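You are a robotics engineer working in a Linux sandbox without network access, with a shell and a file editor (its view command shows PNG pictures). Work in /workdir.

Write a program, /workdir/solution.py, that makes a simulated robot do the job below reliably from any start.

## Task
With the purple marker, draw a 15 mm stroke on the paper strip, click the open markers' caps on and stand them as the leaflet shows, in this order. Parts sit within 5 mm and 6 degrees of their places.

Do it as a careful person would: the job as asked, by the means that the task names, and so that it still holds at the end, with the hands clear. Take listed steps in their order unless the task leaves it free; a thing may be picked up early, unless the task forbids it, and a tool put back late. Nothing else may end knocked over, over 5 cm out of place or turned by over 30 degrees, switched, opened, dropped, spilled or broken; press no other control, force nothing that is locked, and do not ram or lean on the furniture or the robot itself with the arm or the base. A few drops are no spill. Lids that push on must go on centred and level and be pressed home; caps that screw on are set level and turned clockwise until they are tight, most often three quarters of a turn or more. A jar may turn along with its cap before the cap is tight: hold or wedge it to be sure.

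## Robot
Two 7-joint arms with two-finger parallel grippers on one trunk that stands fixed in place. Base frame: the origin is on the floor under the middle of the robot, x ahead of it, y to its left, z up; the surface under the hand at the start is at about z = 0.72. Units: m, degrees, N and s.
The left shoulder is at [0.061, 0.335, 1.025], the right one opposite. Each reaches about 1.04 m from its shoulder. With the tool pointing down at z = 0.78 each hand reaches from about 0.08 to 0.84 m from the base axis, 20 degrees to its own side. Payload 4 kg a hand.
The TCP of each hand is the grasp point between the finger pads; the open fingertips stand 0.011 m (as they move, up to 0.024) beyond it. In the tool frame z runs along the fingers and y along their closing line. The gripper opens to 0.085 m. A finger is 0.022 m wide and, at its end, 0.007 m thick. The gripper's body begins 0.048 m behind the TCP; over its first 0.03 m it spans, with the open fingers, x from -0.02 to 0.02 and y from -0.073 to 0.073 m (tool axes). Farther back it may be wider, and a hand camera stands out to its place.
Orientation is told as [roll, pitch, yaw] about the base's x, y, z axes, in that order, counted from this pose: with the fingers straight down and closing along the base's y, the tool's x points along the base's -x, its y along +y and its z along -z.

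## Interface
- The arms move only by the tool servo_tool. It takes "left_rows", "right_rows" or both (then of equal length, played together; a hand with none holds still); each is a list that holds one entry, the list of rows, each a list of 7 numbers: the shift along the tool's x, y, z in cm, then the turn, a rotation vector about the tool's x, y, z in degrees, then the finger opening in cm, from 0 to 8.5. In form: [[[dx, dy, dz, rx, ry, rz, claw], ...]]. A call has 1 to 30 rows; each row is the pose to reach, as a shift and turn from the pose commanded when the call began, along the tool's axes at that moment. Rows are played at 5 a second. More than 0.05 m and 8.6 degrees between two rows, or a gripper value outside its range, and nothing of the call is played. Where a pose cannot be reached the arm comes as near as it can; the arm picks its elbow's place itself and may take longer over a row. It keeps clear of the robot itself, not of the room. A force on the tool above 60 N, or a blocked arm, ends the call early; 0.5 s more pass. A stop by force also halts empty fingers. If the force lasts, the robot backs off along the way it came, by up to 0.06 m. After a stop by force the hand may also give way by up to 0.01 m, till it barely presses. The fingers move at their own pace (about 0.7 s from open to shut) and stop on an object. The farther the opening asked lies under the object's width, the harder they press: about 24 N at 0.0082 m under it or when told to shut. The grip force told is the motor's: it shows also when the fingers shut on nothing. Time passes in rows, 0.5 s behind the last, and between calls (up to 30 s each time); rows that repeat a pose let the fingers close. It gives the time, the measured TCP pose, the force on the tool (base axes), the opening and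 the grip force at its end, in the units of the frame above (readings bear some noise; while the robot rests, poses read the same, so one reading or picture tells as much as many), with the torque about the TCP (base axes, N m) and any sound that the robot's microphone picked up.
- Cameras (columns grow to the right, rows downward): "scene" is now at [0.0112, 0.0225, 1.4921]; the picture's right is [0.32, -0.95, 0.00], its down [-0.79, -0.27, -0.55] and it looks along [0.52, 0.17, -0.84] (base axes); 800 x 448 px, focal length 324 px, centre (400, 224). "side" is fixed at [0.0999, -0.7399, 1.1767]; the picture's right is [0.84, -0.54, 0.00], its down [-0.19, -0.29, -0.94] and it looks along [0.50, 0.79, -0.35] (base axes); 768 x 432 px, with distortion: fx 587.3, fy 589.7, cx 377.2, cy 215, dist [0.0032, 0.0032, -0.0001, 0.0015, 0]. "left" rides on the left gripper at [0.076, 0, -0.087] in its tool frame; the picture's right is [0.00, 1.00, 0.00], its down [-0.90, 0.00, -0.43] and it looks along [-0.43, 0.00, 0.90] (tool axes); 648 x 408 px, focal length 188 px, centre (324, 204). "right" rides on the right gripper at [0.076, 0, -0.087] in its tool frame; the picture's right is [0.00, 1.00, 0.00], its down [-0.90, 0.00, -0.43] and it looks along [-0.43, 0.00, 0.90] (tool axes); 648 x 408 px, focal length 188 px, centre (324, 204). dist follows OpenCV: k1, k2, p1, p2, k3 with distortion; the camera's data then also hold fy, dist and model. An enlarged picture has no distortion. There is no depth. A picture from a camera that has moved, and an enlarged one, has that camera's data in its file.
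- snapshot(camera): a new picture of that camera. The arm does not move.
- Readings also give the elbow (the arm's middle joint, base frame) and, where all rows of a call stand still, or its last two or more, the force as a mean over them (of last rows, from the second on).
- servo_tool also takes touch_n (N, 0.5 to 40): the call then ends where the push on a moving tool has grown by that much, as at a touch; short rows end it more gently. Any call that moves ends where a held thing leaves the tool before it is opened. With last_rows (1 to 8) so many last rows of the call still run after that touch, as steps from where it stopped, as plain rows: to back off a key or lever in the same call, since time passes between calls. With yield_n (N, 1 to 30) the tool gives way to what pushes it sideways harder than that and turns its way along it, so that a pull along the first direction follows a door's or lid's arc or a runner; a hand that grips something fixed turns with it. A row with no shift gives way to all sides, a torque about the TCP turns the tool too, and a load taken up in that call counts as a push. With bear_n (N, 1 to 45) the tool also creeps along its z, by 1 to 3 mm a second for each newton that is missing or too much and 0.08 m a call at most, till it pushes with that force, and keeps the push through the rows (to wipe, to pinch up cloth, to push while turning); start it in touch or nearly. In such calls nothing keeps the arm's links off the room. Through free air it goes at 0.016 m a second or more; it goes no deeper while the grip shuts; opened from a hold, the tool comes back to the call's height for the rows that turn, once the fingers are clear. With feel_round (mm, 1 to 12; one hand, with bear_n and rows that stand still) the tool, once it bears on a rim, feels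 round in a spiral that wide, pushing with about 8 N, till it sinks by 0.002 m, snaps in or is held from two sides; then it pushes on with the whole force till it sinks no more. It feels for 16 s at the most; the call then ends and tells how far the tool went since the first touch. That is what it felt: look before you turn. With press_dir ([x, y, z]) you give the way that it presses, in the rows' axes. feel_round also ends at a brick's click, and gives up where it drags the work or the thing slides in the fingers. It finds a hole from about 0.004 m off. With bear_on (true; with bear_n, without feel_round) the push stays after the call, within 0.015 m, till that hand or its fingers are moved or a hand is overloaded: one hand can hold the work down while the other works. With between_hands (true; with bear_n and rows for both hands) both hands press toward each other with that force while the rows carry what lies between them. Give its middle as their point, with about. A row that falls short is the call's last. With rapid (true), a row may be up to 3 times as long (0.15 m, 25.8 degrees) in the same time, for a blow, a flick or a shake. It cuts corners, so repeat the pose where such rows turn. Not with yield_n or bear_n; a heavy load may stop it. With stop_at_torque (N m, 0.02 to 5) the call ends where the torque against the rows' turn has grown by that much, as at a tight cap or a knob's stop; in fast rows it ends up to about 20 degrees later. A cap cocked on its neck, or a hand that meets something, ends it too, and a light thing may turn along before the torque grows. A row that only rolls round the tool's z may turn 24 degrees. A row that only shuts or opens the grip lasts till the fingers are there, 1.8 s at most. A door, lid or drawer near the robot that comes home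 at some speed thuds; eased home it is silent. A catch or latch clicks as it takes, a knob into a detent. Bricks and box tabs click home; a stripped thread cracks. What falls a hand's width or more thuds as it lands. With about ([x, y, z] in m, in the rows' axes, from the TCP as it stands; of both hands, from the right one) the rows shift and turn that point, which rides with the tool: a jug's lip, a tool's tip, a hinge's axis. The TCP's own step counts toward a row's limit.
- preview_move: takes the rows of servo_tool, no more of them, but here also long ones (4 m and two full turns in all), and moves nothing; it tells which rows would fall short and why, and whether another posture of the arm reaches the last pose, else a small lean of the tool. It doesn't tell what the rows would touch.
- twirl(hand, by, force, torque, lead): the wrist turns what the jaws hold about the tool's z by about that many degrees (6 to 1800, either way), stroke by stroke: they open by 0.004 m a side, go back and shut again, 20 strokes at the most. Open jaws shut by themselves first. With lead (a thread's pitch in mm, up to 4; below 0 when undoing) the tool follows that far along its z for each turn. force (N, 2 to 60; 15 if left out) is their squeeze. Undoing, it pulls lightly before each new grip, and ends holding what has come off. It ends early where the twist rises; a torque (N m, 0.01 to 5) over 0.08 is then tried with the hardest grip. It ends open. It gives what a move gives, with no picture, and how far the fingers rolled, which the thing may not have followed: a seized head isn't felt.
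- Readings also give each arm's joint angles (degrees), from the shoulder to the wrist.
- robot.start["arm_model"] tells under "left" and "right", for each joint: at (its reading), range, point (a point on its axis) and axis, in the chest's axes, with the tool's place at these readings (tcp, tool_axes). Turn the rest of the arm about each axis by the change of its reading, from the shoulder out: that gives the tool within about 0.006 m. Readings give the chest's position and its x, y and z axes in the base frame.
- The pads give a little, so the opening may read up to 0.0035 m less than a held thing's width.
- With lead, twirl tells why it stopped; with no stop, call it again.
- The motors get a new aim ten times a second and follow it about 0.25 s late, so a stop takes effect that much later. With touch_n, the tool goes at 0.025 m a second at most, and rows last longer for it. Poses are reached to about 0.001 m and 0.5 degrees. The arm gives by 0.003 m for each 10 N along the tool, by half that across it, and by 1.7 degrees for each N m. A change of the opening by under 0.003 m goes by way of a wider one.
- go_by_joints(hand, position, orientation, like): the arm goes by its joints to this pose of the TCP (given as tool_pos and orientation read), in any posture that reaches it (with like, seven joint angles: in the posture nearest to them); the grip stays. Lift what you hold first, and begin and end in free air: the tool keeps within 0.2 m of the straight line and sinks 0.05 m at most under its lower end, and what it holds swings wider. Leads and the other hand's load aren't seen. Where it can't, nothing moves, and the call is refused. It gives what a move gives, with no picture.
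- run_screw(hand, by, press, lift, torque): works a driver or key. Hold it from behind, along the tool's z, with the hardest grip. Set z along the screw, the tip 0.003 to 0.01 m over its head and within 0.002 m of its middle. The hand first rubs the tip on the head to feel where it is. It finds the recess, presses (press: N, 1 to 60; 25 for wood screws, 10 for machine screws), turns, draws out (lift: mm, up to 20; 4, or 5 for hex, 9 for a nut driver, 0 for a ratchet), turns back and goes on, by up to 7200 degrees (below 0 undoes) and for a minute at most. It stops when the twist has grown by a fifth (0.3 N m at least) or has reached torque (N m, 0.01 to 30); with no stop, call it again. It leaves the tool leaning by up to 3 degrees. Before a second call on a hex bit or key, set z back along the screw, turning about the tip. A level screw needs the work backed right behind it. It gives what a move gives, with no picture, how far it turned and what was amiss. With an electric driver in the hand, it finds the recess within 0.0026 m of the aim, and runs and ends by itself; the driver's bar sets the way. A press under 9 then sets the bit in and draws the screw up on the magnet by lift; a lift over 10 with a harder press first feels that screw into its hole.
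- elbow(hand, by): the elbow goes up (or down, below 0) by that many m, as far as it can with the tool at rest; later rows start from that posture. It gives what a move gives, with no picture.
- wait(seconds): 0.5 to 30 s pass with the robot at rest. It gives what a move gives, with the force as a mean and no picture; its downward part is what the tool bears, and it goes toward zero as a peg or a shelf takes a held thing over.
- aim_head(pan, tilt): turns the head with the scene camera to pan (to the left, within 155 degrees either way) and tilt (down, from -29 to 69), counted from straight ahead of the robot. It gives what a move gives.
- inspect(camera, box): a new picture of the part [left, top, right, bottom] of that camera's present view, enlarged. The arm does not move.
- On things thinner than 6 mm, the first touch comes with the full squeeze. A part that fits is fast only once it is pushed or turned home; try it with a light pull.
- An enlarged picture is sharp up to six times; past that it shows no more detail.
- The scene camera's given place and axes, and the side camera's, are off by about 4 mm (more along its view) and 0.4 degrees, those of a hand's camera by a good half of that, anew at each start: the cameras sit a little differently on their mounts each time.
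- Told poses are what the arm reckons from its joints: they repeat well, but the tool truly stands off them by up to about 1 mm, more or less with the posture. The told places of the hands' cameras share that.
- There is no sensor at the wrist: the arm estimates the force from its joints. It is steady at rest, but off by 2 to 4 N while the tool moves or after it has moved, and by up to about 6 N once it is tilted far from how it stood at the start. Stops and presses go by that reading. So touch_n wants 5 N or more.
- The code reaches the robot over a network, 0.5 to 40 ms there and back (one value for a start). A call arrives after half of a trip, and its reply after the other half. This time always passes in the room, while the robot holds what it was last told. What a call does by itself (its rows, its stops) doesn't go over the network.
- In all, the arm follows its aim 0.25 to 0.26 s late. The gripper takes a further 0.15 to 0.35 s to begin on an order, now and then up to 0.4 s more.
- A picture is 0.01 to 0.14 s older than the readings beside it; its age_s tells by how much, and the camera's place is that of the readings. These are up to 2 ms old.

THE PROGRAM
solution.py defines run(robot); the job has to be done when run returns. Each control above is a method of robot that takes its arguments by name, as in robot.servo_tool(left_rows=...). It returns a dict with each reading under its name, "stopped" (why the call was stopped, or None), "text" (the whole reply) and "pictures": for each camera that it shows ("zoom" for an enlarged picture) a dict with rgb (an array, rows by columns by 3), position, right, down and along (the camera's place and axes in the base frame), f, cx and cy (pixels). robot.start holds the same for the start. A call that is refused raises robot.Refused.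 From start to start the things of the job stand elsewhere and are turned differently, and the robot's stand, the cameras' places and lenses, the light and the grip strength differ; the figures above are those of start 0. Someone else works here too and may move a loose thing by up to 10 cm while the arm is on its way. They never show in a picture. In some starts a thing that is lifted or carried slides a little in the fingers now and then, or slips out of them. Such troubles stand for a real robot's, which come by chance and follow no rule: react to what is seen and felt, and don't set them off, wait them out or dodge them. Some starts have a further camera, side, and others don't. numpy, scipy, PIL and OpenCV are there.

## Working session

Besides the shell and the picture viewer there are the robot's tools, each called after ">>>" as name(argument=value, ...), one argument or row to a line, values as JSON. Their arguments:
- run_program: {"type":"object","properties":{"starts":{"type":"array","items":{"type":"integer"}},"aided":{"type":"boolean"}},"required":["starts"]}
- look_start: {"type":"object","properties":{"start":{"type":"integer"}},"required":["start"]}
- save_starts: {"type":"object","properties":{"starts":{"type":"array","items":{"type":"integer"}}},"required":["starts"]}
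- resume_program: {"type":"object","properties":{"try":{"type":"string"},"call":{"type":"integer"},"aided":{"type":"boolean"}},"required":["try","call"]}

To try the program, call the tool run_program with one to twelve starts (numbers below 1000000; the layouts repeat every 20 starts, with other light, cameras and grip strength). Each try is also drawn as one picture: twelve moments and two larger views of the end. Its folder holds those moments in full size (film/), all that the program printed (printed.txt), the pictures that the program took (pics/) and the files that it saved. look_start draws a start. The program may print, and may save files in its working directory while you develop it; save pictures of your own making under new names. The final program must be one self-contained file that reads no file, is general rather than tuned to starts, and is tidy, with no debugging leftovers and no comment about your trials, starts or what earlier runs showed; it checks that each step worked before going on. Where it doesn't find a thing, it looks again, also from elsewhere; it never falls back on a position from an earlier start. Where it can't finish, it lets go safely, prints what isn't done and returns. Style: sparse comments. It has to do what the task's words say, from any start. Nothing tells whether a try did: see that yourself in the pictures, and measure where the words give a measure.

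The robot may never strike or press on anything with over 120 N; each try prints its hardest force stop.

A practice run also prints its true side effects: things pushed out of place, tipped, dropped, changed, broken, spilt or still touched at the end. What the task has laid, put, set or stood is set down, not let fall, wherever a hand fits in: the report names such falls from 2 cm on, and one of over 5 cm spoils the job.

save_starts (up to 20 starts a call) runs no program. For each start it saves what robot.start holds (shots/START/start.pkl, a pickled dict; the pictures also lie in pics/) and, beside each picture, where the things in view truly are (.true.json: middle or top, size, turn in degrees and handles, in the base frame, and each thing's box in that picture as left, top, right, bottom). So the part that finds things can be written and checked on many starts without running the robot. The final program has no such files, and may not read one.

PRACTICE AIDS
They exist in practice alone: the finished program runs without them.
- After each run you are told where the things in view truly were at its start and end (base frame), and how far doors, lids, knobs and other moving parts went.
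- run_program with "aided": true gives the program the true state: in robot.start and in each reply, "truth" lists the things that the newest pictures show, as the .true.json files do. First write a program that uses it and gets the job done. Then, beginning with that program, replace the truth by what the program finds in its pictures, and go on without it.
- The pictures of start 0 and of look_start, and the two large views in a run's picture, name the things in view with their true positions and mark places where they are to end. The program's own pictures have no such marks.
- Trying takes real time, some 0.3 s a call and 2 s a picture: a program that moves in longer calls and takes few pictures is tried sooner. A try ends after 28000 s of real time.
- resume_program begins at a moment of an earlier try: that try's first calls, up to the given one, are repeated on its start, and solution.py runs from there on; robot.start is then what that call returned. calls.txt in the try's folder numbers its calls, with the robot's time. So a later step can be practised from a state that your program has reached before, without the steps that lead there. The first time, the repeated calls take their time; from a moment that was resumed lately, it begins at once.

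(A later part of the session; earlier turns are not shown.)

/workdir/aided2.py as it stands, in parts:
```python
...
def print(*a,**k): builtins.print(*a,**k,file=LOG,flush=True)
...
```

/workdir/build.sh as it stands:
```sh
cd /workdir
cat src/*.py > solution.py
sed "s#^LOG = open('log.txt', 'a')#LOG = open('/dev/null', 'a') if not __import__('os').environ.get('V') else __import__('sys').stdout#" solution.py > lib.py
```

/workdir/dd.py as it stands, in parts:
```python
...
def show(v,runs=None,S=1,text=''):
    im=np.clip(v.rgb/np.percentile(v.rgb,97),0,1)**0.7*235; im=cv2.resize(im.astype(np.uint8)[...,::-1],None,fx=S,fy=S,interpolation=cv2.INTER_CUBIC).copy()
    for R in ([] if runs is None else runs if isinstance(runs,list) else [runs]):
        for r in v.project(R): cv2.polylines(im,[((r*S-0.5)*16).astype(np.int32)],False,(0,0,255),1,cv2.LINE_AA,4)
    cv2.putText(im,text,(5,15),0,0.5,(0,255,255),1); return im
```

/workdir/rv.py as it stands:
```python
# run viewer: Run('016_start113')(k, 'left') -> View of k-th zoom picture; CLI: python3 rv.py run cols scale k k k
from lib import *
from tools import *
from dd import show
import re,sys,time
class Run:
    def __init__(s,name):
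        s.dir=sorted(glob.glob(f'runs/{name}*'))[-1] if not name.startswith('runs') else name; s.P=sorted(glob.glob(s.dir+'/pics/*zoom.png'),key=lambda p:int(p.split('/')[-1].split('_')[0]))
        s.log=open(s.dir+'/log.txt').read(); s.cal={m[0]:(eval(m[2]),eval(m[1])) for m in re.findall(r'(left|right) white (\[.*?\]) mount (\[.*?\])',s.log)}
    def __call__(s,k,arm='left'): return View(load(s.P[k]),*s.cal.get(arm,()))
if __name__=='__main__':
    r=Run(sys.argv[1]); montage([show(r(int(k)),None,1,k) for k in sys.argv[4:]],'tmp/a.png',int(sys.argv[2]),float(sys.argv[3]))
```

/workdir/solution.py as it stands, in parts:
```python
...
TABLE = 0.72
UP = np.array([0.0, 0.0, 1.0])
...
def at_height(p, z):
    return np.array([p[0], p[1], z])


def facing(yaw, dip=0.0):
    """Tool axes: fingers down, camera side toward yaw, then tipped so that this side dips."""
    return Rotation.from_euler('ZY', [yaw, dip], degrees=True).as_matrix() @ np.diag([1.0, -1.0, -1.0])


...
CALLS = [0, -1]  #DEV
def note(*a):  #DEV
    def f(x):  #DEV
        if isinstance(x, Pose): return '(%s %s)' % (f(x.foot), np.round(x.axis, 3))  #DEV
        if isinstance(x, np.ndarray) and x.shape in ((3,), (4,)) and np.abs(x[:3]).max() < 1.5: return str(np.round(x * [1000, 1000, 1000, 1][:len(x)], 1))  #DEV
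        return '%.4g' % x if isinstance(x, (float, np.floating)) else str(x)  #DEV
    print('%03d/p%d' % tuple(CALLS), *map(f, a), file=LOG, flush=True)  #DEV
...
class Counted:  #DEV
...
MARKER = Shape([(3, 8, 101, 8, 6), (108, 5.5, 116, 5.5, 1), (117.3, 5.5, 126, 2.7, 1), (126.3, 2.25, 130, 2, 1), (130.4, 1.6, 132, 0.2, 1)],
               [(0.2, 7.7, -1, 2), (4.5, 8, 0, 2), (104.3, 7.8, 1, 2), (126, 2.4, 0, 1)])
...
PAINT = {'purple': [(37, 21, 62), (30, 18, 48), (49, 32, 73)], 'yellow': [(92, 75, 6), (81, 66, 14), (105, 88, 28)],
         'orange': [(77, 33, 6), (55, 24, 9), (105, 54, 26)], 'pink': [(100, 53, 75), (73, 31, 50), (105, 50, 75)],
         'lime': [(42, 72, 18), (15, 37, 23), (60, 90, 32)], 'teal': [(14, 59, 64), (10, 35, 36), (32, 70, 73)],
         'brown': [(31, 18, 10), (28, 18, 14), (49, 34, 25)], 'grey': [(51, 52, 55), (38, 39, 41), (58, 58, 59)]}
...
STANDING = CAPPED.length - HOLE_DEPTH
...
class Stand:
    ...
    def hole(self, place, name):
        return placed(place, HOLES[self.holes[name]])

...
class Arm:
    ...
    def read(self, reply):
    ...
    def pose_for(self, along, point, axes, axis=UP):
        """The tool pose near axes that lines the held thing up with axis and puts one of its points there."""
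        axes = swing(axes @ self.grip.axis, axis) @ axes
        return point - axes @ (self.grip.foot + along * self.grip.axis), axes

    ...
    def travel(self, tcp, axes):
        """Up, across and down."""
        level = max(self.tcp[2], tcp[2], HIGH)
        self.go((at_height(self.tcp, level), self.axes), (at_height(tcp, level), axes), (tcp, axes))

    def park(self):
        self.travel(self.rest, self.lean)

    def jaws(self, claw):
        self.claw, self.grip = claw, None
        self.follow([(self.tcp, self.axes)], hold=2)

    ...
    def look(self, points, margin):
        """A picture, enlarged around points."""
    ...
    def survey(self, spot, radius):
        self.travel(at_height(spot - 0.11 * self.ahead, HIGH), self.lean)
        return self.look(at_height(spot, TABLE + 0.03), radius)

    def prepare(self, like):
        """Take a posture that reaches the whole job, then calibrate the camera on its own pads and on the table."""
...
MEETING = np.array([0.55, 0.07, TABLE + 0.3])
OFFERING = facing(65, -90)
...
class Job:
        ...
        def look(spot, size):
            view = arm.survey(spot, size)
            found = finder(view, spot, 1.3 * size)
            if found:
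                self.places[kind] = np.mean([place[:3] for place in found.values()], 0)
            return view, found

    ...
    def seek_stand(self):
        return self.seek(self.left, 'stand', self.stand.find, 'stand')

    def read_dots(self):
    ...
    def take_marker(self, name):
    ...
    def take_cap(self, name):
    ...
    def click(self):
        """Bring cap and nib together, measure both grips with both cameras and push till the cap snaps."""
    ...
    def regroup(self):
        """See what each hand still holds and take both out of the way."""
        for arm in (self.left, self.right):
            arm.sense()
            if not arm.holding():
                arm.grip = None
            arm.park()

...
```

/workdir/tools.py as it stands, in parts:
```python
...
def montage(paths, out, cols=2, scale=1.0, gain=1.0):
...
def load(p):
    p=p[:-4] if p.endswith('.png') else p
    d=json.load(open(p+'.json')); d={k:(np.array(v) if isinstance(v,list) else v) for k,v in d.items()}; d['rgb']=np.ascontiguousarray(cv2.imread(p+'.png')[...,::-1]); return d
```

```bash
cd /workdir
cat tools.py dd.py | head -70; python3 - <<'E'
import json,glob
f=sorted(glob.glob('shots/0/pics/*scene*.true.json'))[0]
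t=json.load(open(f)); print(type(t)); 
for x in (t if isinstance(t,list) else t['things'])[:30]: print(str(x)[:260])
E
```

```text
import cv2, numpy as np, json, glob
def montage(paths, out, cols=2, scale=1.0, gain=1.0):
    ims=[]
    for p in paths:
        im=cv2.imread(p) if isinstance(p,str) else p
        im=np.clip(im.astype(float)*gain,0,255).astype(np.uint8)
        if scale!=1: im=cv2.resize(im,None,fx=scale,fy=scale,interpolation=cv2.INTER_CUBIC if scale>1 else cv2.INTER_AREA)
        if isinstance(p,str): cv2.putText(im,p[-40:],(5,15),0,0.45,(0,255,255),1)
        ims.append(im)
    h=max(i.shape[0] for i in ims); w=max(i.shape[1] for i in ims)
    rows=(len(ims)+cols-1)//cols
    M=np.zeros((rows*h,cols*w,3),np.uint8)
    for k,i in enumerate(ims):
        M[(k//cols)*h:(k//cols)*h+i.shape[0],(k%cols)*w:(k%cols)*w+i.shape[1]]=i
    cv2.imwrite(out,M)
def load(p):
    p=p[:-4] if p.endswith('.png') else p
    d=json.load(open(p+'.json')); d={k:(np.array(v) if isinstance(v,list) else v) for k,v in d.items()}; d['rgb']=np.ascontiguousarray(cv2.imread(p+'.png')[...,::-1]); return d
from lib import *
from tools import montage
import pickle,glob,time,os
np.set_printoptions(suppress=True,linewidth=200,precision=1)
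RUNS=sorted(glob.glob('runs/01[34]_*'))
COL=['purple','yellow','orange','pink','lime','teal','brown','grey']
class Data:
    def __init__(s,run):
        s.run=run; s.name=run.split('start')[-1]; s.D=pickle.load(open(run+'/data.pkl','rb'))
        f=run+'/mount.pkl'
        if not os.path.exists(f): pickle.dump({k:fit_mount(View(s.D[k+'_survey']),0.085)[0] for k in 'LR'},open(f,'wb'))
        s.mount=pickle.load(open(f,'rb')); s.white={}
        for k in 'LR':
            v=View(s.D[k+'_survey']); g=np.stack(np.meshgrid(np.arange(.5,.8,.01),np.arange(-.15,.15,.01)+v.tcp[1],[TABLE]),-1).reshape(-1,3)
            c=v.colours(g); b=c.sum(1); s.white[k]=np.exp(np.median(c[(b>np.percentile(b,50))&(b<np.percentile(b,90))],0))
    def __call__(s,key):
        k='R' if key.endswith(('R','_tray')) or key.startswith('R_') else 'L'
        v=View(s.D[key],s.mount[k],s.white[k]); v.truth=s.D[key]['truth']; v.gap=s.D[key]['gap']; return v
def show(v,runs=None,S=1,text=''):
    im=np.clip(v.rgb/np.percentile(v.rgb,97),0,1)**0.7*235; im=cv2.resize(im.astype(np.uint8)[...,::-1],None,fx=S,fy=S,interpolation=cv2.INTER_CUBIC).copy()
    for R in ([] if runs is None else runs if isinstance(runs,list) else [runs]):
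        for r in v.project(R): cv2.polylines(im,[((r*S-0.5)*16).astype(np.int32)],False,(0,0,255),1,cv2.LINE_AA,4)
    cv2.putText(im,text,(5,15),0,0.5,(0,255,255),1); return im
<class 'dict'>
{'name': 'purple marker', 'centre': [0.485, -0.075, 0.738], 'size': [0.016, 0.016, 0.132], 'yaw': -94.0, 'tilt': 90, 'foot_top_z': [0.727, 0.748], 'box': [484, 228, 500, 270]}
{'name': 'paper strip', 'centre': [0.625, 0.072, 0.724], 'corners': [[0.774, 0.028, 0.733], [0.773, 0.123, 0.721], [0.476, 0.118, 0.722], [0.477, 0.024, 0.736]], 'top_z': 0.736, 'own_corners': [[0.476, 0.118, 0.722], [0.477, 0.024, 0.736], [0.774, 0.028, 0.733
{'name': 'bamboo stand', 'centre': [0.54, 0.195, 0.743], 'size': [0.184, 0.096, 0.046], 'yaw': -87.0, 'tilt': 0, 'foot_top_z': [0.72, 0.766], 'box': [366, 180, 438, 229]}
{'name': 'yellow marker', 'centre': [0.479, -0.168, 0.738], 'size': [0.016, 0.016, 0.132], 'yaw': -94.0, 'tilt': 90, 'foot_top_z': [0.727, 0.748], 'box': [521, 239, 535, 283]}
{'name': 'orange marker', 'centre': [0.488, -0.013, 0.738], 'size': [0.016, 0.016, 0.132], 'yaw': -93.0, 'tilt': 90, 'foot_top_z': [0.729, 0.746], 'box': [461, 220, 477, 262]}
{'name': 'pink marker', 'centre': [0.475, -0.23, 0.738], 'size': [0.016, 0.016, 0.132], 'yaw': -94.0, 'tilt': 90, 'foot_top_z': [0.727, 0.748], 'box': [547, 246, 559, 292]}
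{'name': 'lime marker', 'centre': [0.481, -0.137, 0.738], 'size': [0.016, 0.016, 0.132], 'yaw': -94.0, 'tilt': 90, 'foot_top_z': [0.727, 0.748], 'box': [509, 235, 523, 279]}
{'name': 'teal marker', 'centre': [0.487, -0.044, 0.738], 'size': [0.016, 0.016, 0.132], 'yaw': -94.0, 'tilt': 90, 'foot_top_z': [0.727, 0.748], 'box': [472, 224, 488, 266]}
{'name': 'brown marker', 'centre': [0.477, -0.197, 0.738], 'size': [0.016, 0.016, 0.132], 'yaw': -94.0, 'tilt': 90, 'foot_top_z': [0.729, 0.746], 'box': [533, 242, 546, 287]}
{'name': 'grey marker', 'centre': [0.483, -0.106, 0.738], 'size': [0.016, 0.016, 0.132], 'yaw': -93.0, 'tilt': 90, 'foot_top_z': [0.729, 0.746], 'box': [496, 231, 511, 274]}
{'name': 'yellow marker cap', 'centre': [0.516, 0.467, 0.745], 'size': [0.017, 0.017, 0.034], 'yaw': -94.0, 'tilt': 0, 'foot_top_z': [0.728, 0.762], 'box': [308, 180, 316, 192]}
{'name': 'orange marker cap', 'centre': [0.558, 0.423, 0.745], 'size': [0.017, 0.017, 0.034], 'yaw': -94.0, 'tilt': 0, 'foot_top_z': [0.728, 0.762], 'box': [328, 174, 336, 185]}
{'name': 'pink marker cap', 'centre': [0.521, 0.551, 0.745], 'size': [0.017, 0.017, 0.034], 'yaw': -94.0, 'tilt': 0, 'foot_top_z': [0.728, 0.762], 'box': [284, 172, 292, 184]}
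{'name': 'purple marker cap', 'centre': [0.563, 0.507, 0.745], 'size': [0.017, 0.017, 0.034], 'yaw': -94.0, 'tilt': 0, 'foot_top_z': [0.728, 0.762], 'box': [304, 166, 312, 177]}
{'name': 'lime marker cap', 'centre': [0.514, 0.426, 0.745], 'size': [0.017, 0.017, 0.034], 'yaw': -94.0, 'tilt': 0, 'foot_top_z': [0.728, 0.762], 'box': [321, 185, 329, 196]}
{'name': 'teal marker cap', 'centre': [0.565, 0.549, 0.745], 'size': [0.017, 0.017, 0.034], 'yaw': -94.0, 'tilt': 0, 'foot_top_z': [0.728, 0.762], 'box': [292, 162, 300, 174]}
```

```bash
cd /workdir && cat > drops.py <<'E'


import pickle
def run(robot):
    robot = Counted(robot)
    job = Job(robot); L, R = job.left, job.right
    L.prepare([0, 30, 0, 70, 0, 80, 0]); R.prepare([20, 30, 10, 70, 0, 80, 0])
    rng = np.random.default_rng(int(robot.start['pictures']['left']['rgb'].sum()))
    names = list(rng.permutation(list(PAINT)[:6]))
    data = []
    def drop(arm, thing, kind, name, how):
        at = arm.tcp.copy()
        arm.jaws(0.04); robot.wait(seconds=4)
        arm.park()
        radius = 0.09 if kind == 'cap' else 0.11
        spot = at_height(at, TABLE)
        arm.survey(spot, 0.2); k0 = CALLS[1]
        truth = [t for t in robot.snapshot(camera=arm.name)['truth'] if t['name'] == thing]
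        note('DROP', kind, name, how, at, truth)
        rec = dict(kind=kind, name=name, arm=arm.name, how=how, at=at, wide=k0, truth=truth)
        data.append(rec)
        if truth and truth[0]['centre'][2] > 0.7:
            c = np.array(truth[0]['centre'])
            try:
                arm.survey(c, radius); rec['near'] = CALLS[1]
                arm.claw = 0.021
                arm.travel(c + 0.075 * UP, facing(0)); arm.look(c, 0.045 if kind == 'cap' else 0.08); rec['close'] = CALLS[1]
            except Setback as e:
                note('setback', e)
        pickle.dump(data, open('data.pkl', 'wb'))
        arm.park()
    job.read_dots()
    for k, name in enumerate(names[:3]):
        try:
            job.take_cap(name); job.take_marker(name); job.click()
            if k:
                _, place = job.seek_stand()
            if k == 2:
                L.travel(*L.pose_for(0, job.stand.hole(place, name) + (STANDING + 0.015) * UP, L.lean))
            drop(L, name + ' marker', 'capped', name, k)
        except Setback as e:
            note('setback', e); job.regroup()
        job.open.remove(name)
    for k, name in enumerate(names[3:]):
        try:
            job.take_cap(name)
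            if k == 0: L.travel(*L.pose_for(0, MEETING + 0.02 * UP, L.lean))
            else: L.travel(job.peg[0] + [0.004, 0.003, rng.uniform(0.1, 0.2) if k == 1 else rng.uniform(0.03, 0.06)], L.lean)
            drop(L, name + ' marker cap', 'cap', name, k)
        except Setback as e:
            note('setback', e); job.regroup()
        try:
            job.take_marker(name)
            if k == 0: R.travel(*R.pose_for(MARKER.length, MEETING, OFFERING))
            elif k == 2: R.travel(job.slot[0] + [0.004, 0.003, rng.uniform(0.03, 0.15)], job.slot[1])
            drop(R, name + ' marker', 'marker', name, k)
        except Setback as e:
            note('setback', e); job.regroup()
E
cat src/*.py drops.py > solution.py && python3 -c "import ast;ast.parse(open('solution.py').read())"
```

```text
(no output)
```

>>> run_program(
  starts=[101,103,104,105,107,108],
  aided=true,
)

```text
start 101: the program ran to its end; ended at 459 s after 256 calls; force stops 0; side effects: set purple on the floor; picture: runs/022_start101/film.png
truly, at the start (base frame, m): purple marker middle [0.566, -0.268, 0.738], turned -94.0 degrees; paper strip middle [0.725, -0.128, 0.724], its own corners [[0.576, -0.082, 0.722], [0.578, -0.175, 0.739], [0.869, -0.168, 0.747], [0.872, -0.077, 0.727]], 100% lying open; bamboo stand middle [0.624, 0.001, 0.743], turned 99.0 degrees; yellow marker middle [0.558, -0.361, 0.738], turned -94.0 degrees; orange marker middle [0.57, -0.206, 0.738], turned -94.0 degrees; pink marker middle [0.553, -0.423, 0.738], turned -95.0 degrees; lime marker middle [0.561, -0.33, 0.738], turned -95.0 degrees; teal marker middle [0.568, -0.237, 0.738], turned -95.0 degrees; brown marker middle [0.556, -0.39, 0.738], turned -94.0 degrees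; grey marker middle [0.563, -0.299, 0.738], turned -94.0 degrees; yellow marker cap middle [0.606, 0.274, 0.745], turned -94.0 degrees; orange marker cap middle [0.647, 0.228, 0.745], turned -94.0 degrees; pink marker cap middle [0.613, 0.357, 0.745], turned -94.0 degrees; purple marker cap middle [0.653, 0.312, 0.745], turned -94.0 degrees; lime marker cap middle [0.603, 0.232, 0.745], turned -94.0 degrees; teal marker cap middle [0.657, 0.354, 0.745], turned -94.0 degrees
truly, at the end (base frame, m): purple marker middle [-0.425, -1.851, 0.008], turned 86.0 degrees; paper strip middle [0.725, -0.128, 0.724], its own corners [[0.576, -0.082, 0.722], [0.578, -0.175, 0.739], [0.869, -0.168, 0.747], [0.872, -0.077, 0.727]], 100% lying open; bamboo stand middle [0.624, 0.001, 0.743], turned 99.0 degrees; yellow marker middle [0.562, -0.362, 0.738], turned -94.0 degrees; orange marker middle [0.466, 0.119, 0.728], turned 180.0 degrees; pink marker middle [0.591, 0.018, 0.794], turned -6.0 degrees; lime marker middle [0.547, 0.015, 0.728], turned -3.0 degrees; teal marker middle [0.507, -0.014, 0.728], turned -23.0 degrees; brown marker middle [0.556, -0.392, 0.738], turned -94.0 degrees; grey marker middle [0.563, -0.3, 0.738], turned -94.0 degrees; yellow marker cap middle [0.63, 0.294, 0.736], turned -46.0 degrees; orange marker cap middle [0.544, 0.105, 0.728], turned 99.0 degrees; pink marker cap middle [0.591, 0.018, 0.849], turned -110.0 degrees; purple marker cap middle [0.701, 0.332, 0.728], turned -174.0 degrees; lime marker cap middle [0.544, -0.04, 0.729], turned 178.0 degrees; teal marker cap middle [0.485, -0.065, 0.729], turned -25.0 degrees

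start 103: the program ran to its end; ended at 452 s after 252 calls; force stops 0; side effects: set orange on the floor; set orange/cap on the floor; set purple on the floor; set teal/cap on the floor; picture: runs/022_start103/film.png
truly, at the start (base frame, m): purple marker middle [0.539, -0.126, 0.738], turned -89.0 degrees; paper strip middle [0.676, 0.023, 0.726], its own corners [[0.526, 0.066, 0.723], [0.529, -0.026, 0.744], [0.826, -0.02, 0.734], [0.822, 0.075, 0.72]], 100% lying open; bamboo stand middle [0.656, 0.123, 0.745], turned -52.0 degrees; yellow marker middle [0.54, -0.219, 0.738], turned -89.0 degrees; orange marker middle [0.539, -0.064, 0.738], turned -89.0 degrees; pink marker middle [0.541, -0.281, 0.738], turned -89.0 degrees; lime marker middle [0.54, -0.188, 0.738], turned -89.0 degrees; teal marker middle [0.539, -0.095, 0.738], turned -89.0 degrees; brown marker middle [0.541, -0.248, 0.738], turned -89.0 degrees; grey marker middle [0.54, -0.157, 0.738], turned -89.0 degrees; yellow marker cap middle [0.532, 0.417, 0.745], turned -89.0 degrees; orange marker cap middle [0.577, 0.376, 0.745], turned -89.0 degrees; pink marker cap middle [0.531, 0.501, 0.745], turned -89.0 degrees; purple marker cap middle [0.576, 0.46, 0.745], turned -89.0 degrees; lime marker cap middle [0.533, 0.375, 0.745], turned -89.0 degrees; teal marker cap middle [0.575, 0.502, 0.745], turned -89.0 degrees
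truly, at the end (base frame, m): purple marker middle [0.288, -0.058, 0.03], turned 70.0 degrees; paper strip middle [0.676, 0.023, 0.726], its own corners [[0.527, 0.066, 0.72], [0.53, -0.027, 0.74], [0.826, -0.018, 0.737], [0.823, 0.076, 0.72]], 100% lying open; bamboo stand middle [0.656, 0.123, 0.745], turned -52.0 degrees; yellow marker middle [0.543, -0.219, 0.738], turned -90.0 degrees; orange marker middle [0.143, 0.305, 0.008], turned 109.0 degrees; pink marker middle [0.721, 0.308, 0.731], turned 74.0 degrees; lime marker middle [0.549, 0.159, 0.728], turned 6.0 degrees; teal marker middle [0.509, 0.096, 0.728], turned -157.0 degrees; brown marker middle [0.541, -0.251, 0.738], turned -90.0 degrees; grey marker middle [0.54, -0.157, 0.738], turned -90.0 degrees; yellow marker cap middle [0.556, 0.434, 0.736], turned -55.0 degrees; orange marker cap middle [0.196, 0.323, 0.009], turned 108.0 degrees; pink marker cap middle [0.668, 0.324, 0.731], turned 74.0 degrees; purple marker cap middle [0.657, 0.453, 0.728], turned -1.0 degrees; lime marker cap middle [0.544, 0.214, 0.729], turned 5.0 degrees; teal marker cap middle [0.99, 0.398, 0.008], turned 88.0 degrees

start 104: the program ran to its end; ended at 451 s after 260 calls; force stops 0; side effects: set purple on the floor; picture: runs/022_start104/film.png
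truly, at the start (base frame, m): purple marker middle [0.512, -0.195, 0.738], turned -93.0 degrees; paper strip middle [0.675, -0.027, 0.724], its own corners [[0.526, 0.019, 0.72], [0.527, -0.074, 0.738], [0.824, -0.072, 0.733], [0.823, 0.023, 0.72]], 100% lying open; bamboo stand middle [0.635, 0.141, 0.745], turned 50.0 degrees; yellow marker middle [0.508, -0.288, 0.738], turned -93.0 degrees; orange marker middle [0.515, -0.133, 0.738], turned -93.0 degrees; pink marker middle [0.505, -0.35, 0.738], turned -93.0 degrees; lime marker middle [0.51, -0.257, 0.738], turned -93.0 degrees; teal marker middle [0.514, -0.164, 0.738], turned -93.0 degrees; brown marker middle [0.507, -0.318, 0.738], turned -93.0 degrees; grey marker middle [0.511, -0.226, 0.738], turned -93.0 degrees; yellow marker cap middle [0.535, 0.348, 0.745], turned -93.0 degrees; orange marker cap middle [0.578, 0.304, 0.745], turned -93.0 degrees; pink marker cap middle [0.539, 0.431, 0.745], turned -93.0 degrees; purple marker cap middle [0.581, 0.387, 0.745], turned -93.0 degrees; lime marker cap middle [0.534, 0.306, 0.745], turned -93.0 degrees; teal marker cap middle [0.583, 0.429, 0.745], turned -93.0 degrees
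truly, at the end (base frame, m): purple marker middle [-0.789, 0.54, 0.008], turned 123.0 degrees; paper strip middle [0.675, -0.027, 0.724], its own corners [[0.526, 0.019, 0.72], [0.527, -0.074, 0.738], [0.824, -0.072, 0.733], [0.823, 0.023, 0.72]], 100% lying open; bamboo stand middle [0.635, 0.141, 0.745], turned 50.0 degrees; yellow marker middle [0.512, -0.053, 0.728], turned 16.0 degrees; orange marker middle [0.517, -0.134, 0.738], turned 88.0 degrees; pink marker middle [0.485, 0.169, 0.728], turned -57.0 degrees; lime marker middle [0.606, 0.081, 0.794], turned 16.0 degrees; teal marker middle [0.556, 0.081, 0.786], turned 5.0 degrees; brown marker middle [0.506, -0.32, 0.738], turned -92.0 degrees; grey marker middle [0.511, -0.228, 0.738], turned -93.0 degrees; yellow marker cap middle [0.505, 0.075, 0.728], turned 63.0 degrees; orange marker cap middle [0.653, 0.25, 0.728], turned 136.0 degrees; pink marker cap middle [0.432, 0.154, 0.729], turned -74.0 degrees; purple marker cap middle [0.777, 0.417, 0.728], turned 13.0 degrees; lime marker cap middle [0.605, 0.081, 0.85], turned -85.0 degrees; teal marker cap middle [0.56, 0.089, 0.841], turned -94.0 degrees

start 105: the program ran to its end; ended at 443 s after 256 calls; force stops 0; side effects: set yellow on the floor; picture: runs/022_start105/film.png
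truly, at the start (base frame, m): purple marker middle [0.508, -0.132, 0.738], turned -92.0 degrees; paper strip middle [0.675, 0.023, 0.724], its own corners [[0.526, 0.069, 0.72], [0.527, -0.024, 0.738], [0.824, -0.022, 0.733], [0.823, 0.073, 0.72]], 100% lying open; bamboo stand middle [0.561, 0.176, 0.743], turned 109.0 degrees; yellow marker middle [0.505, -0.225, 0.738], turned -92.0 degrees; orange marker middle [0.511, -0.07, 0.738], turned -92.0 degrees; pink marker middle [0.502, -0.287, 0.738], turned -92.0 degrees; lime marker middle [0.506, -0.194, 0.738], turned -92.0 degrees; teal marker middle [0.51, -0.101, 0.738], turned -92.0 degrees; brown marker middle [0.503, -0.255, 0.738], turned -92.0 degrees; grey marker middle [0.507, -0.163, 0.738], turned -92.0 degrees; yellow marker cap middle [0.529, 0.411, 0.745], turned -92.0 degrees; orange marker cap middle [0.571, 0.367, 0.745], turned -92.0 degrees; pink marker cap middle [0.532, 0.495, 0.745], turned -92.0 degrees; purple marker cap middle [0.574, 0.451, 0.745], turned -92.0 degrees; lime marker cap middle [0.527, 0.369, 0.745], turned -92.0 degrees; teal marker cap middle [0.576, 0.493, 0.745], turned -92.0 degrees
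truly, at the end (base frame, m): purple marker middle [0.513, 0.226, 0.794], turned 31.0 degrees; paper strip middle [0.676, 0.022, 0.722], its own corners [[0.526, 0.065, 0.722], [0.529, -0.032, 0.727], [0.826, -0.02, 0.731], [0.822, 0.075, 0.723]], 100% lying open; bamboo stand middle [0.561, 0.176, 0.743], turned 109.0 degrees; yellow marker middle [0.396, -0.235, 0.008], turned 89.0 degrees; orange marker middle [0.602, 0.004, 0.728], turned -157.0 degrees; pink marker middle [0.466, 0.22, 0.786], turned 12.0 degrees; lime marker middle [0.509, -0.195, 0.738], turned -92.0 degrees; teal marker middle [0.579, -0.004, 0.728], turned 19.0 degrees; brown marker middle [0.503, -0.256, 0.738], turned -92.0 degrees; grey marker middle [0.507, -0.164, 0.738], turned -92.0 degrees; yellow marker cap middle [0.551, 0.443, 0.736], turned 114.0 degrees; orange marker cap middle [0.624, -0.047, 0.729], turned 25.0 degrees; pink marker cap middle [0.466, 0.22, 0.841], turned -91.0 degrees; purple marker cap middle [0.513, 0.226, 0.849], turned -92.0 degrees; lime marker cap middle [0.553, 0.391, 0.736], turned 98.0 degrees; teal marker cap middle [0.514, -0.036, 0.728], turned 107.0 degrees

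start 107: the program ran to its end; ended at 457 s after 259 calls; force stops 0; side effects: set teal on the floor; picture: runs/022_start107/film.png
truly, at the start (base frame, m): purple marker middle [0.572, -0.124, 0.738], turned -86.0 degrees; paper strip middle [0.675, 0.023, 0.724], its own corners [[0.526, 0.069, 0.72], [0.527, -0.024, 0.738], [0.824, -0.022, 0.733], [0.823, 0.073, 0.72]], 100% lying open; bamboo stand middle [0.629, 0.192, 0.745], turned -174.0 degrees; yellow marker middle [0.578, -0.217, 0.738], turned -86.0 degrees; orange marker middle [0.568, -0.062, 0.738], turned -86.0 degrees; pink marker middle [0.582, -0.278, 0.738], turned -86.0 degrees; lime marker middle [0.576, -0.186, 0.738], turned -86.0 degrees; teal marker middle [0.57, -0.093, 0.738], turned -86.0 degrees; brown marker middle [0.58, -0.246, 0.738], turned -86.0 degrees; grey marker middle [0.574, -0.155, 0.738], turned -86.0 degrees; yellow marker cap middle [0.537, 0.418, 0.745], turned -86.0 degrees; orange marker cap middle [0.583, 0.379, 0.745], turned -86.0 degrees; pink marker cap middle [0.532, 0.502, 0.745], turned -86.0 degrees; purple marker cap middle [0.578, 0.463, 0.745], turned -86.0 degrees; lime marker cap middle [0.539, 0.376, 0.745], turned -86.0 degrees; teal marker cap middle [0.575, 0.505, 0.745], turned -86.0 degrees
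truly, at the end (base frame, m): purple marker middle [0.638, 0.089, 0.728], turned 101.0 degrees; paper strip middle [0.686, 0.007, 0.724], its own corners [[0.537, 0.052, 0.72], [0.539, -0.042, 0.737], [0.836, -0.037, 0.734], [0.834, 0.057, 0.72]], 100% lying open; bamboo stand middle [0.629, 0.192, 0.745], turned -174.0 degrees; yellow marker middle [0.582, -0.218, 0.738], turned -86.0 degrees; orange marker middle [0.723, 0.095, 0.73], turned 49.0 degrees; pink marker middle [0.486, 0.071, 0.728], turned 112.0 degrees; lime marker middle [0.531, 0.239, 0.786], turned 27.0 degrees; teal marker middle [0.277, -0.217, 0.008], turned 100.0 degrees; brown marker middle [0.58, -0.248, 0.738], turned -86.0 degrees; grey marker middle [0.574, -0.157, 0.738], turned -86.0 degrees; yellow marker cap middle [0.559, 0.438, 0.736], turned -49.0 degrees; orange marker cap middle [0.763, 0.056, 0.728], turned -136.0 degrees; pink marker cap middle [0.435, 0.049, 0.729], turned -66.0 degrees; purple marker cap middle [0.556, 0.104, 0.728], turned 22.0 degrees; lime marker cap middle [0.531, 0.239, 0.841], turned -67.0 degrees; teal marker cap middle [0.644, 0.492, 0.728], turned -32.0 degrees

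start 108: the program ran to its end; ended at 461 s after 257 calls; force stops 0; side effects: none; picture: runs/022_start108/film.png
truly, at the start (base frame, m): purple marker middle [0.442, -0.237, 0.738], turned -90.0 degrees; paper strip middle [0.575, -0.077, 0.724], its own corners [[0.426, -0.032, 0.722], [0.427, -0.126, 0.735], [0.724, -0.122, 0.732], [0.723, -0.027, 0.721]], 100% lying open; bamboo stand middle [0.467, 0.002, 0.743], turned -137.0 degrees; yellow marker middle [0.442, -0.33, 0.738], turned -90.0 degrees; orange marker middle [0.443, -0.175, 0.738], turned -90.0 degrees; pink marker middle [0.442, -0.392, 0.738], turned -90.0 degrees; lime marker middle [0.442, -0.299, 0.738], turned -90.0 degrees; teal marker middle [0.443, -0.206, 0.738], turned -90.0 degrees; brown marker middle [0.442, -0.359, 0.738], turned -90.0 degrees; grey marker middle [0.442, -0.268, 0.738], turned -90.0 degrees; yellow marker cap middle [0.444, 0.306, 0.745], turned -90.0 degrees; orange marker cap middle [0.487, 0.264, 0.745], turned -90.0 degrees; pink marker cap middle [0.444, 0.39, 0.745], turned -90.0 degrees; purple marker cap middle [0.488, 0.348, 0.745], turned -90.0 degrees; lime marker cap middle [0.443, 0.264, 0.745], turned -90.0 degrees; teal marker cap middle [0.488, 0.39, 0.745], turned -90.0 degrees
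truly, at the end (base frame, m): purple marker middle [0.721, 0.007, 0.728], turned 128.0 degrees; paper strip middle [0.575, -0.077, 0.724], its own corners [[0.426, -0.032, 0.722], [0.427, -0.126, 0.735], [0.724, -0.122, 0.733], [0.723, -0.027, 0.72]], 100% lying open; bamboo stand middle [0.467, 0.002, 0.743], turned -137.0 degrees; yellow marker middle [0.444, -0.331, 0.738], turned 90.0 degrees; orange marker middle [0.458, -0.238, 0.743], turned -91.0 degrees; pink marker middle [0.471, -0.033, 0.794], turned 11.0 degrees; lime marker middle [0.783, 0.084, 0.728], turned 7.0 degrees; teal marker middle [0.373, 0.046, 0.786], turned 16.0 degrees; brown marker middle [0.442, -0.363, 0.738], turned -90.0 degrees; grey marker middle [0.442, -0.269, 0.738], turned -90.0 degrees; yellow marker cap middle [0.466, 0.336, 0.736], turned 106.0 degrees; orange marker cap middle [0.525, 0.275, 0.732], turned -77.0 degrees; pink marker cap middle [0.471, -0.033, 0.849], turned -85.0 degrees; purple marker cap middle [0.742, 0.185, 0.728], turned -158.0 degrees; lime marker cap middle [0.79, 0.029, 0.729], turned -173.0 degrees; teal marker cap middle [0.373, 0.046, 0.841], turned -82.0 degrees
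```

```bash
cd /workdir && sh build.sh
cat > dr.py <<'E'
from rv import *
import pickle
RECS=[]
for d in sorted(glob.glob('runs/022_*')):
    r=Run(d)
    for rec in pickle.load(open(d+'/data.pkl','rb')):
        rec['run']=r; rec['id']=d[-3:]; RECS.append(rec)
def V(rec,k): return rec['run'](rec[k],rec['arm'])
if __name__=='__main__':
    for i,r in enumerate(RECS):
        t=r['truth'][0] if r['truth'] else {}
        print(i,r['id'],r['kind'],r['name'],r['how'],np.round(r['at'][:2],2),t.get('centre'),t.get('tilt'),'close' in r)
    for kind,f in (('marker','a'),('cap','b'),('capped','c')):
        montage([show(V(r,'close'),None,1,str(i)) for i,r in enumerate(RECS) if r['kind']==kind and 'close' in r],f'tmp/{f}.png',4,0.6)
E
python3 dr.py
```

```text
0 101 capped lime 0 [0.6 0.1] [0.55, 0.072, 0.786] 0 True
1 101 capped teal 1 [0.5 0.1] [0.528, 0.046, 0.786] 0 True
2 101 capped pink 2 [0.6 0. ] [0.591, 0.018, 0.794] 0 True
3 101 cap orange 0 [0.6 0.1] [0.543, 0.103, 0.728] 91 True
4 101 marker orange 0 [0.5 0.1] [0.466, 0.119, 0.728] 90 True
5 101 cap purple 1 [0.7 0.3] [0.701, 0.332, 0.728] 91 True
6 101 marker purple 1 [ 0.4 -0.2] [-0.425, -1.851, 0.008] 90 False
7 101 cap yellow 2 [0.6 0.3] [0.63, 0.294, 0.736] 91 True
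8 101 marker yellow 2 [ 0.6 -0.4] [0.562, -0.362, 0.738] 90 True
9 103 capped lime 0 [0.6 0.1] [0.549, 0.156, 0.728] 90 True
10 103 capped orange 1 [0.6 0.2] [0.143, 0.305, 0.008] 90 False
11 103 capped pink 2 [0.7 0.1] [0.721, 0.308, 0.731] 90 True
12 103 cap teal 0 [0.6 0.1] [0.524, 0.076, 0.728] 92 True
13 103 marker teal 0 [0.5 0.1] [0.509, 0.096, 0.728] 90 True
14 103 cap purple 1 [0.6 0.5] [0.657, 0.453, 0.728] 91 True
15 103 marker purple 1 [ 0.4 -0.2] [0.288, -0.057, 0.03] 70 False
16 103 cap yellow 2 [0.5 0.4] [0.556, 0.434, 0.736] 91 True
17 103 marker yellow 2 [ 0.5 -0.2] [0.543, -0.219, 0.738] 90 True
18 104 capped teal 0 [0.6 0.1] [0.551, 0.071, 0.786] 0 True
19 104 capped pink 1 [0.5 0.2] [0.485, 0.169, 0.728] 90 True
20 104 capped lime 2 [0.6 0.1] [0.606, 0.081, 0.794] 1 True
21 104 cap yellow 0 [0.6 0.1] [0.552, 0.071, 0.875] 0 True
22 104 marker yellow 0 [0.5 0.1] [0.548, 0.071, 0.957] 0 True
23 104 cap purple 1 [0.6 0.4] [0.777, 0.417, 0.728] 91 False
24 104 marker purple 1 [ 0.4 -0.2] [-0.789, 0.54, 0.008] 90 False
25 104 cap orange 2 [0.6 0.3] [0.653, 0.25, 0.728] 91 True
26 104 marker orange 2 [ 0.5 -0.1] [0.517, -0.134, 0.738] 90 True
27 105 capped orange 0 [0.6 0.1] [0.602, 0.004, 0.728] 90 True
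28 105 capped pink 1 [0.5 0.2] [0.466, 0.22, 0.786] 0 True
29 105 capped purple 2 [0.5 0.2] [0.513, 0.226, 0.794] 0 True
30 105 cap teal 0 [0.6 0.1] [0.514, -0.036, 0.728] 91 True
31 105 marker teal 0 [0.5 0.1] [0.579, -0.004, 0.728] 90 True
32 105 cap yellow 1 [0.5 0.4] [0.551, 0.443, 0.736] 91 True
33 105 marker yellow 1 [ 0.4 -0.2] [0.396, -0.235, 0.008] 90 False
34 105 cap lime 2 [0.5 0.4] [0.553, 0.391, 0.736] 91 True
35 105 marker lime 2 [ 0.5 -0.2] [0.509, -0.195, 0.738] 90 True
36 107 capped pink 0 [0.6 0.1] [0.486, 0.071, 0.728] 90 True
37 107 capped lime 1 [0.5 0.2] [0.531, 0.239, 0.786] 0 True
38 107 capped orange 2 [0.7 0.2] [0.722, 0.094, 0.73] 92 False
39 107 cap purple 0 [0.6 0.1] [0.556, 0.104, 0.728] 91 True
40 107 marker purple 0 [0.5 0.1] [0.638, 0.089, 0.728] 90 False
41 107 cap teal 1 [0.6 0.5] [0.644, 0.492, 0.728] 91 True
42 107 marker teal 1 [ 0.4 -0.2] [0.277, -0.217, 0.008] 90 False
43 107 cap yellow 2 [0.5 0.4] [0.559, 0.438, 0.736] 91 True
44 107 marker yellow 2 [ 0.6 -0.2] [0.582, -0.218, 0.738] 90 True
45 108 capped lime 0 [0.6 0.1] [0.783, 0.084, 0.728] 90 False
46 108 capped teal 1 [0.4 0.1] [0.373, 0.047, 0.786] 0 True
47 108 capped pink 2 [ 0.5 -0. ] [0.471, -0.032, 0.794] 0 True
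48 108 cap purple 0 [0.6 0.1] [0.742, 0.185, 0.728] 91 False
49 108 marker purple 0 [0.5 0.1] [0.721, 0.007, 0.728] 90 False
50 108 cap orange 1 [0.5 0.3] [0.525, 0.275, 0.732] 107 True
51 108 marker orange 1 [ 0.4 -0.2] [0.458, -0.237, 0.743] 94 True
52 108 cap yellow 2 [0.4 0.3] [0.466, 0.336, 0.736] 91 True
53 108 marker yellow 2 [ 0.4 -0.3] [0.444, -0.331, 0.738] 90 True
```

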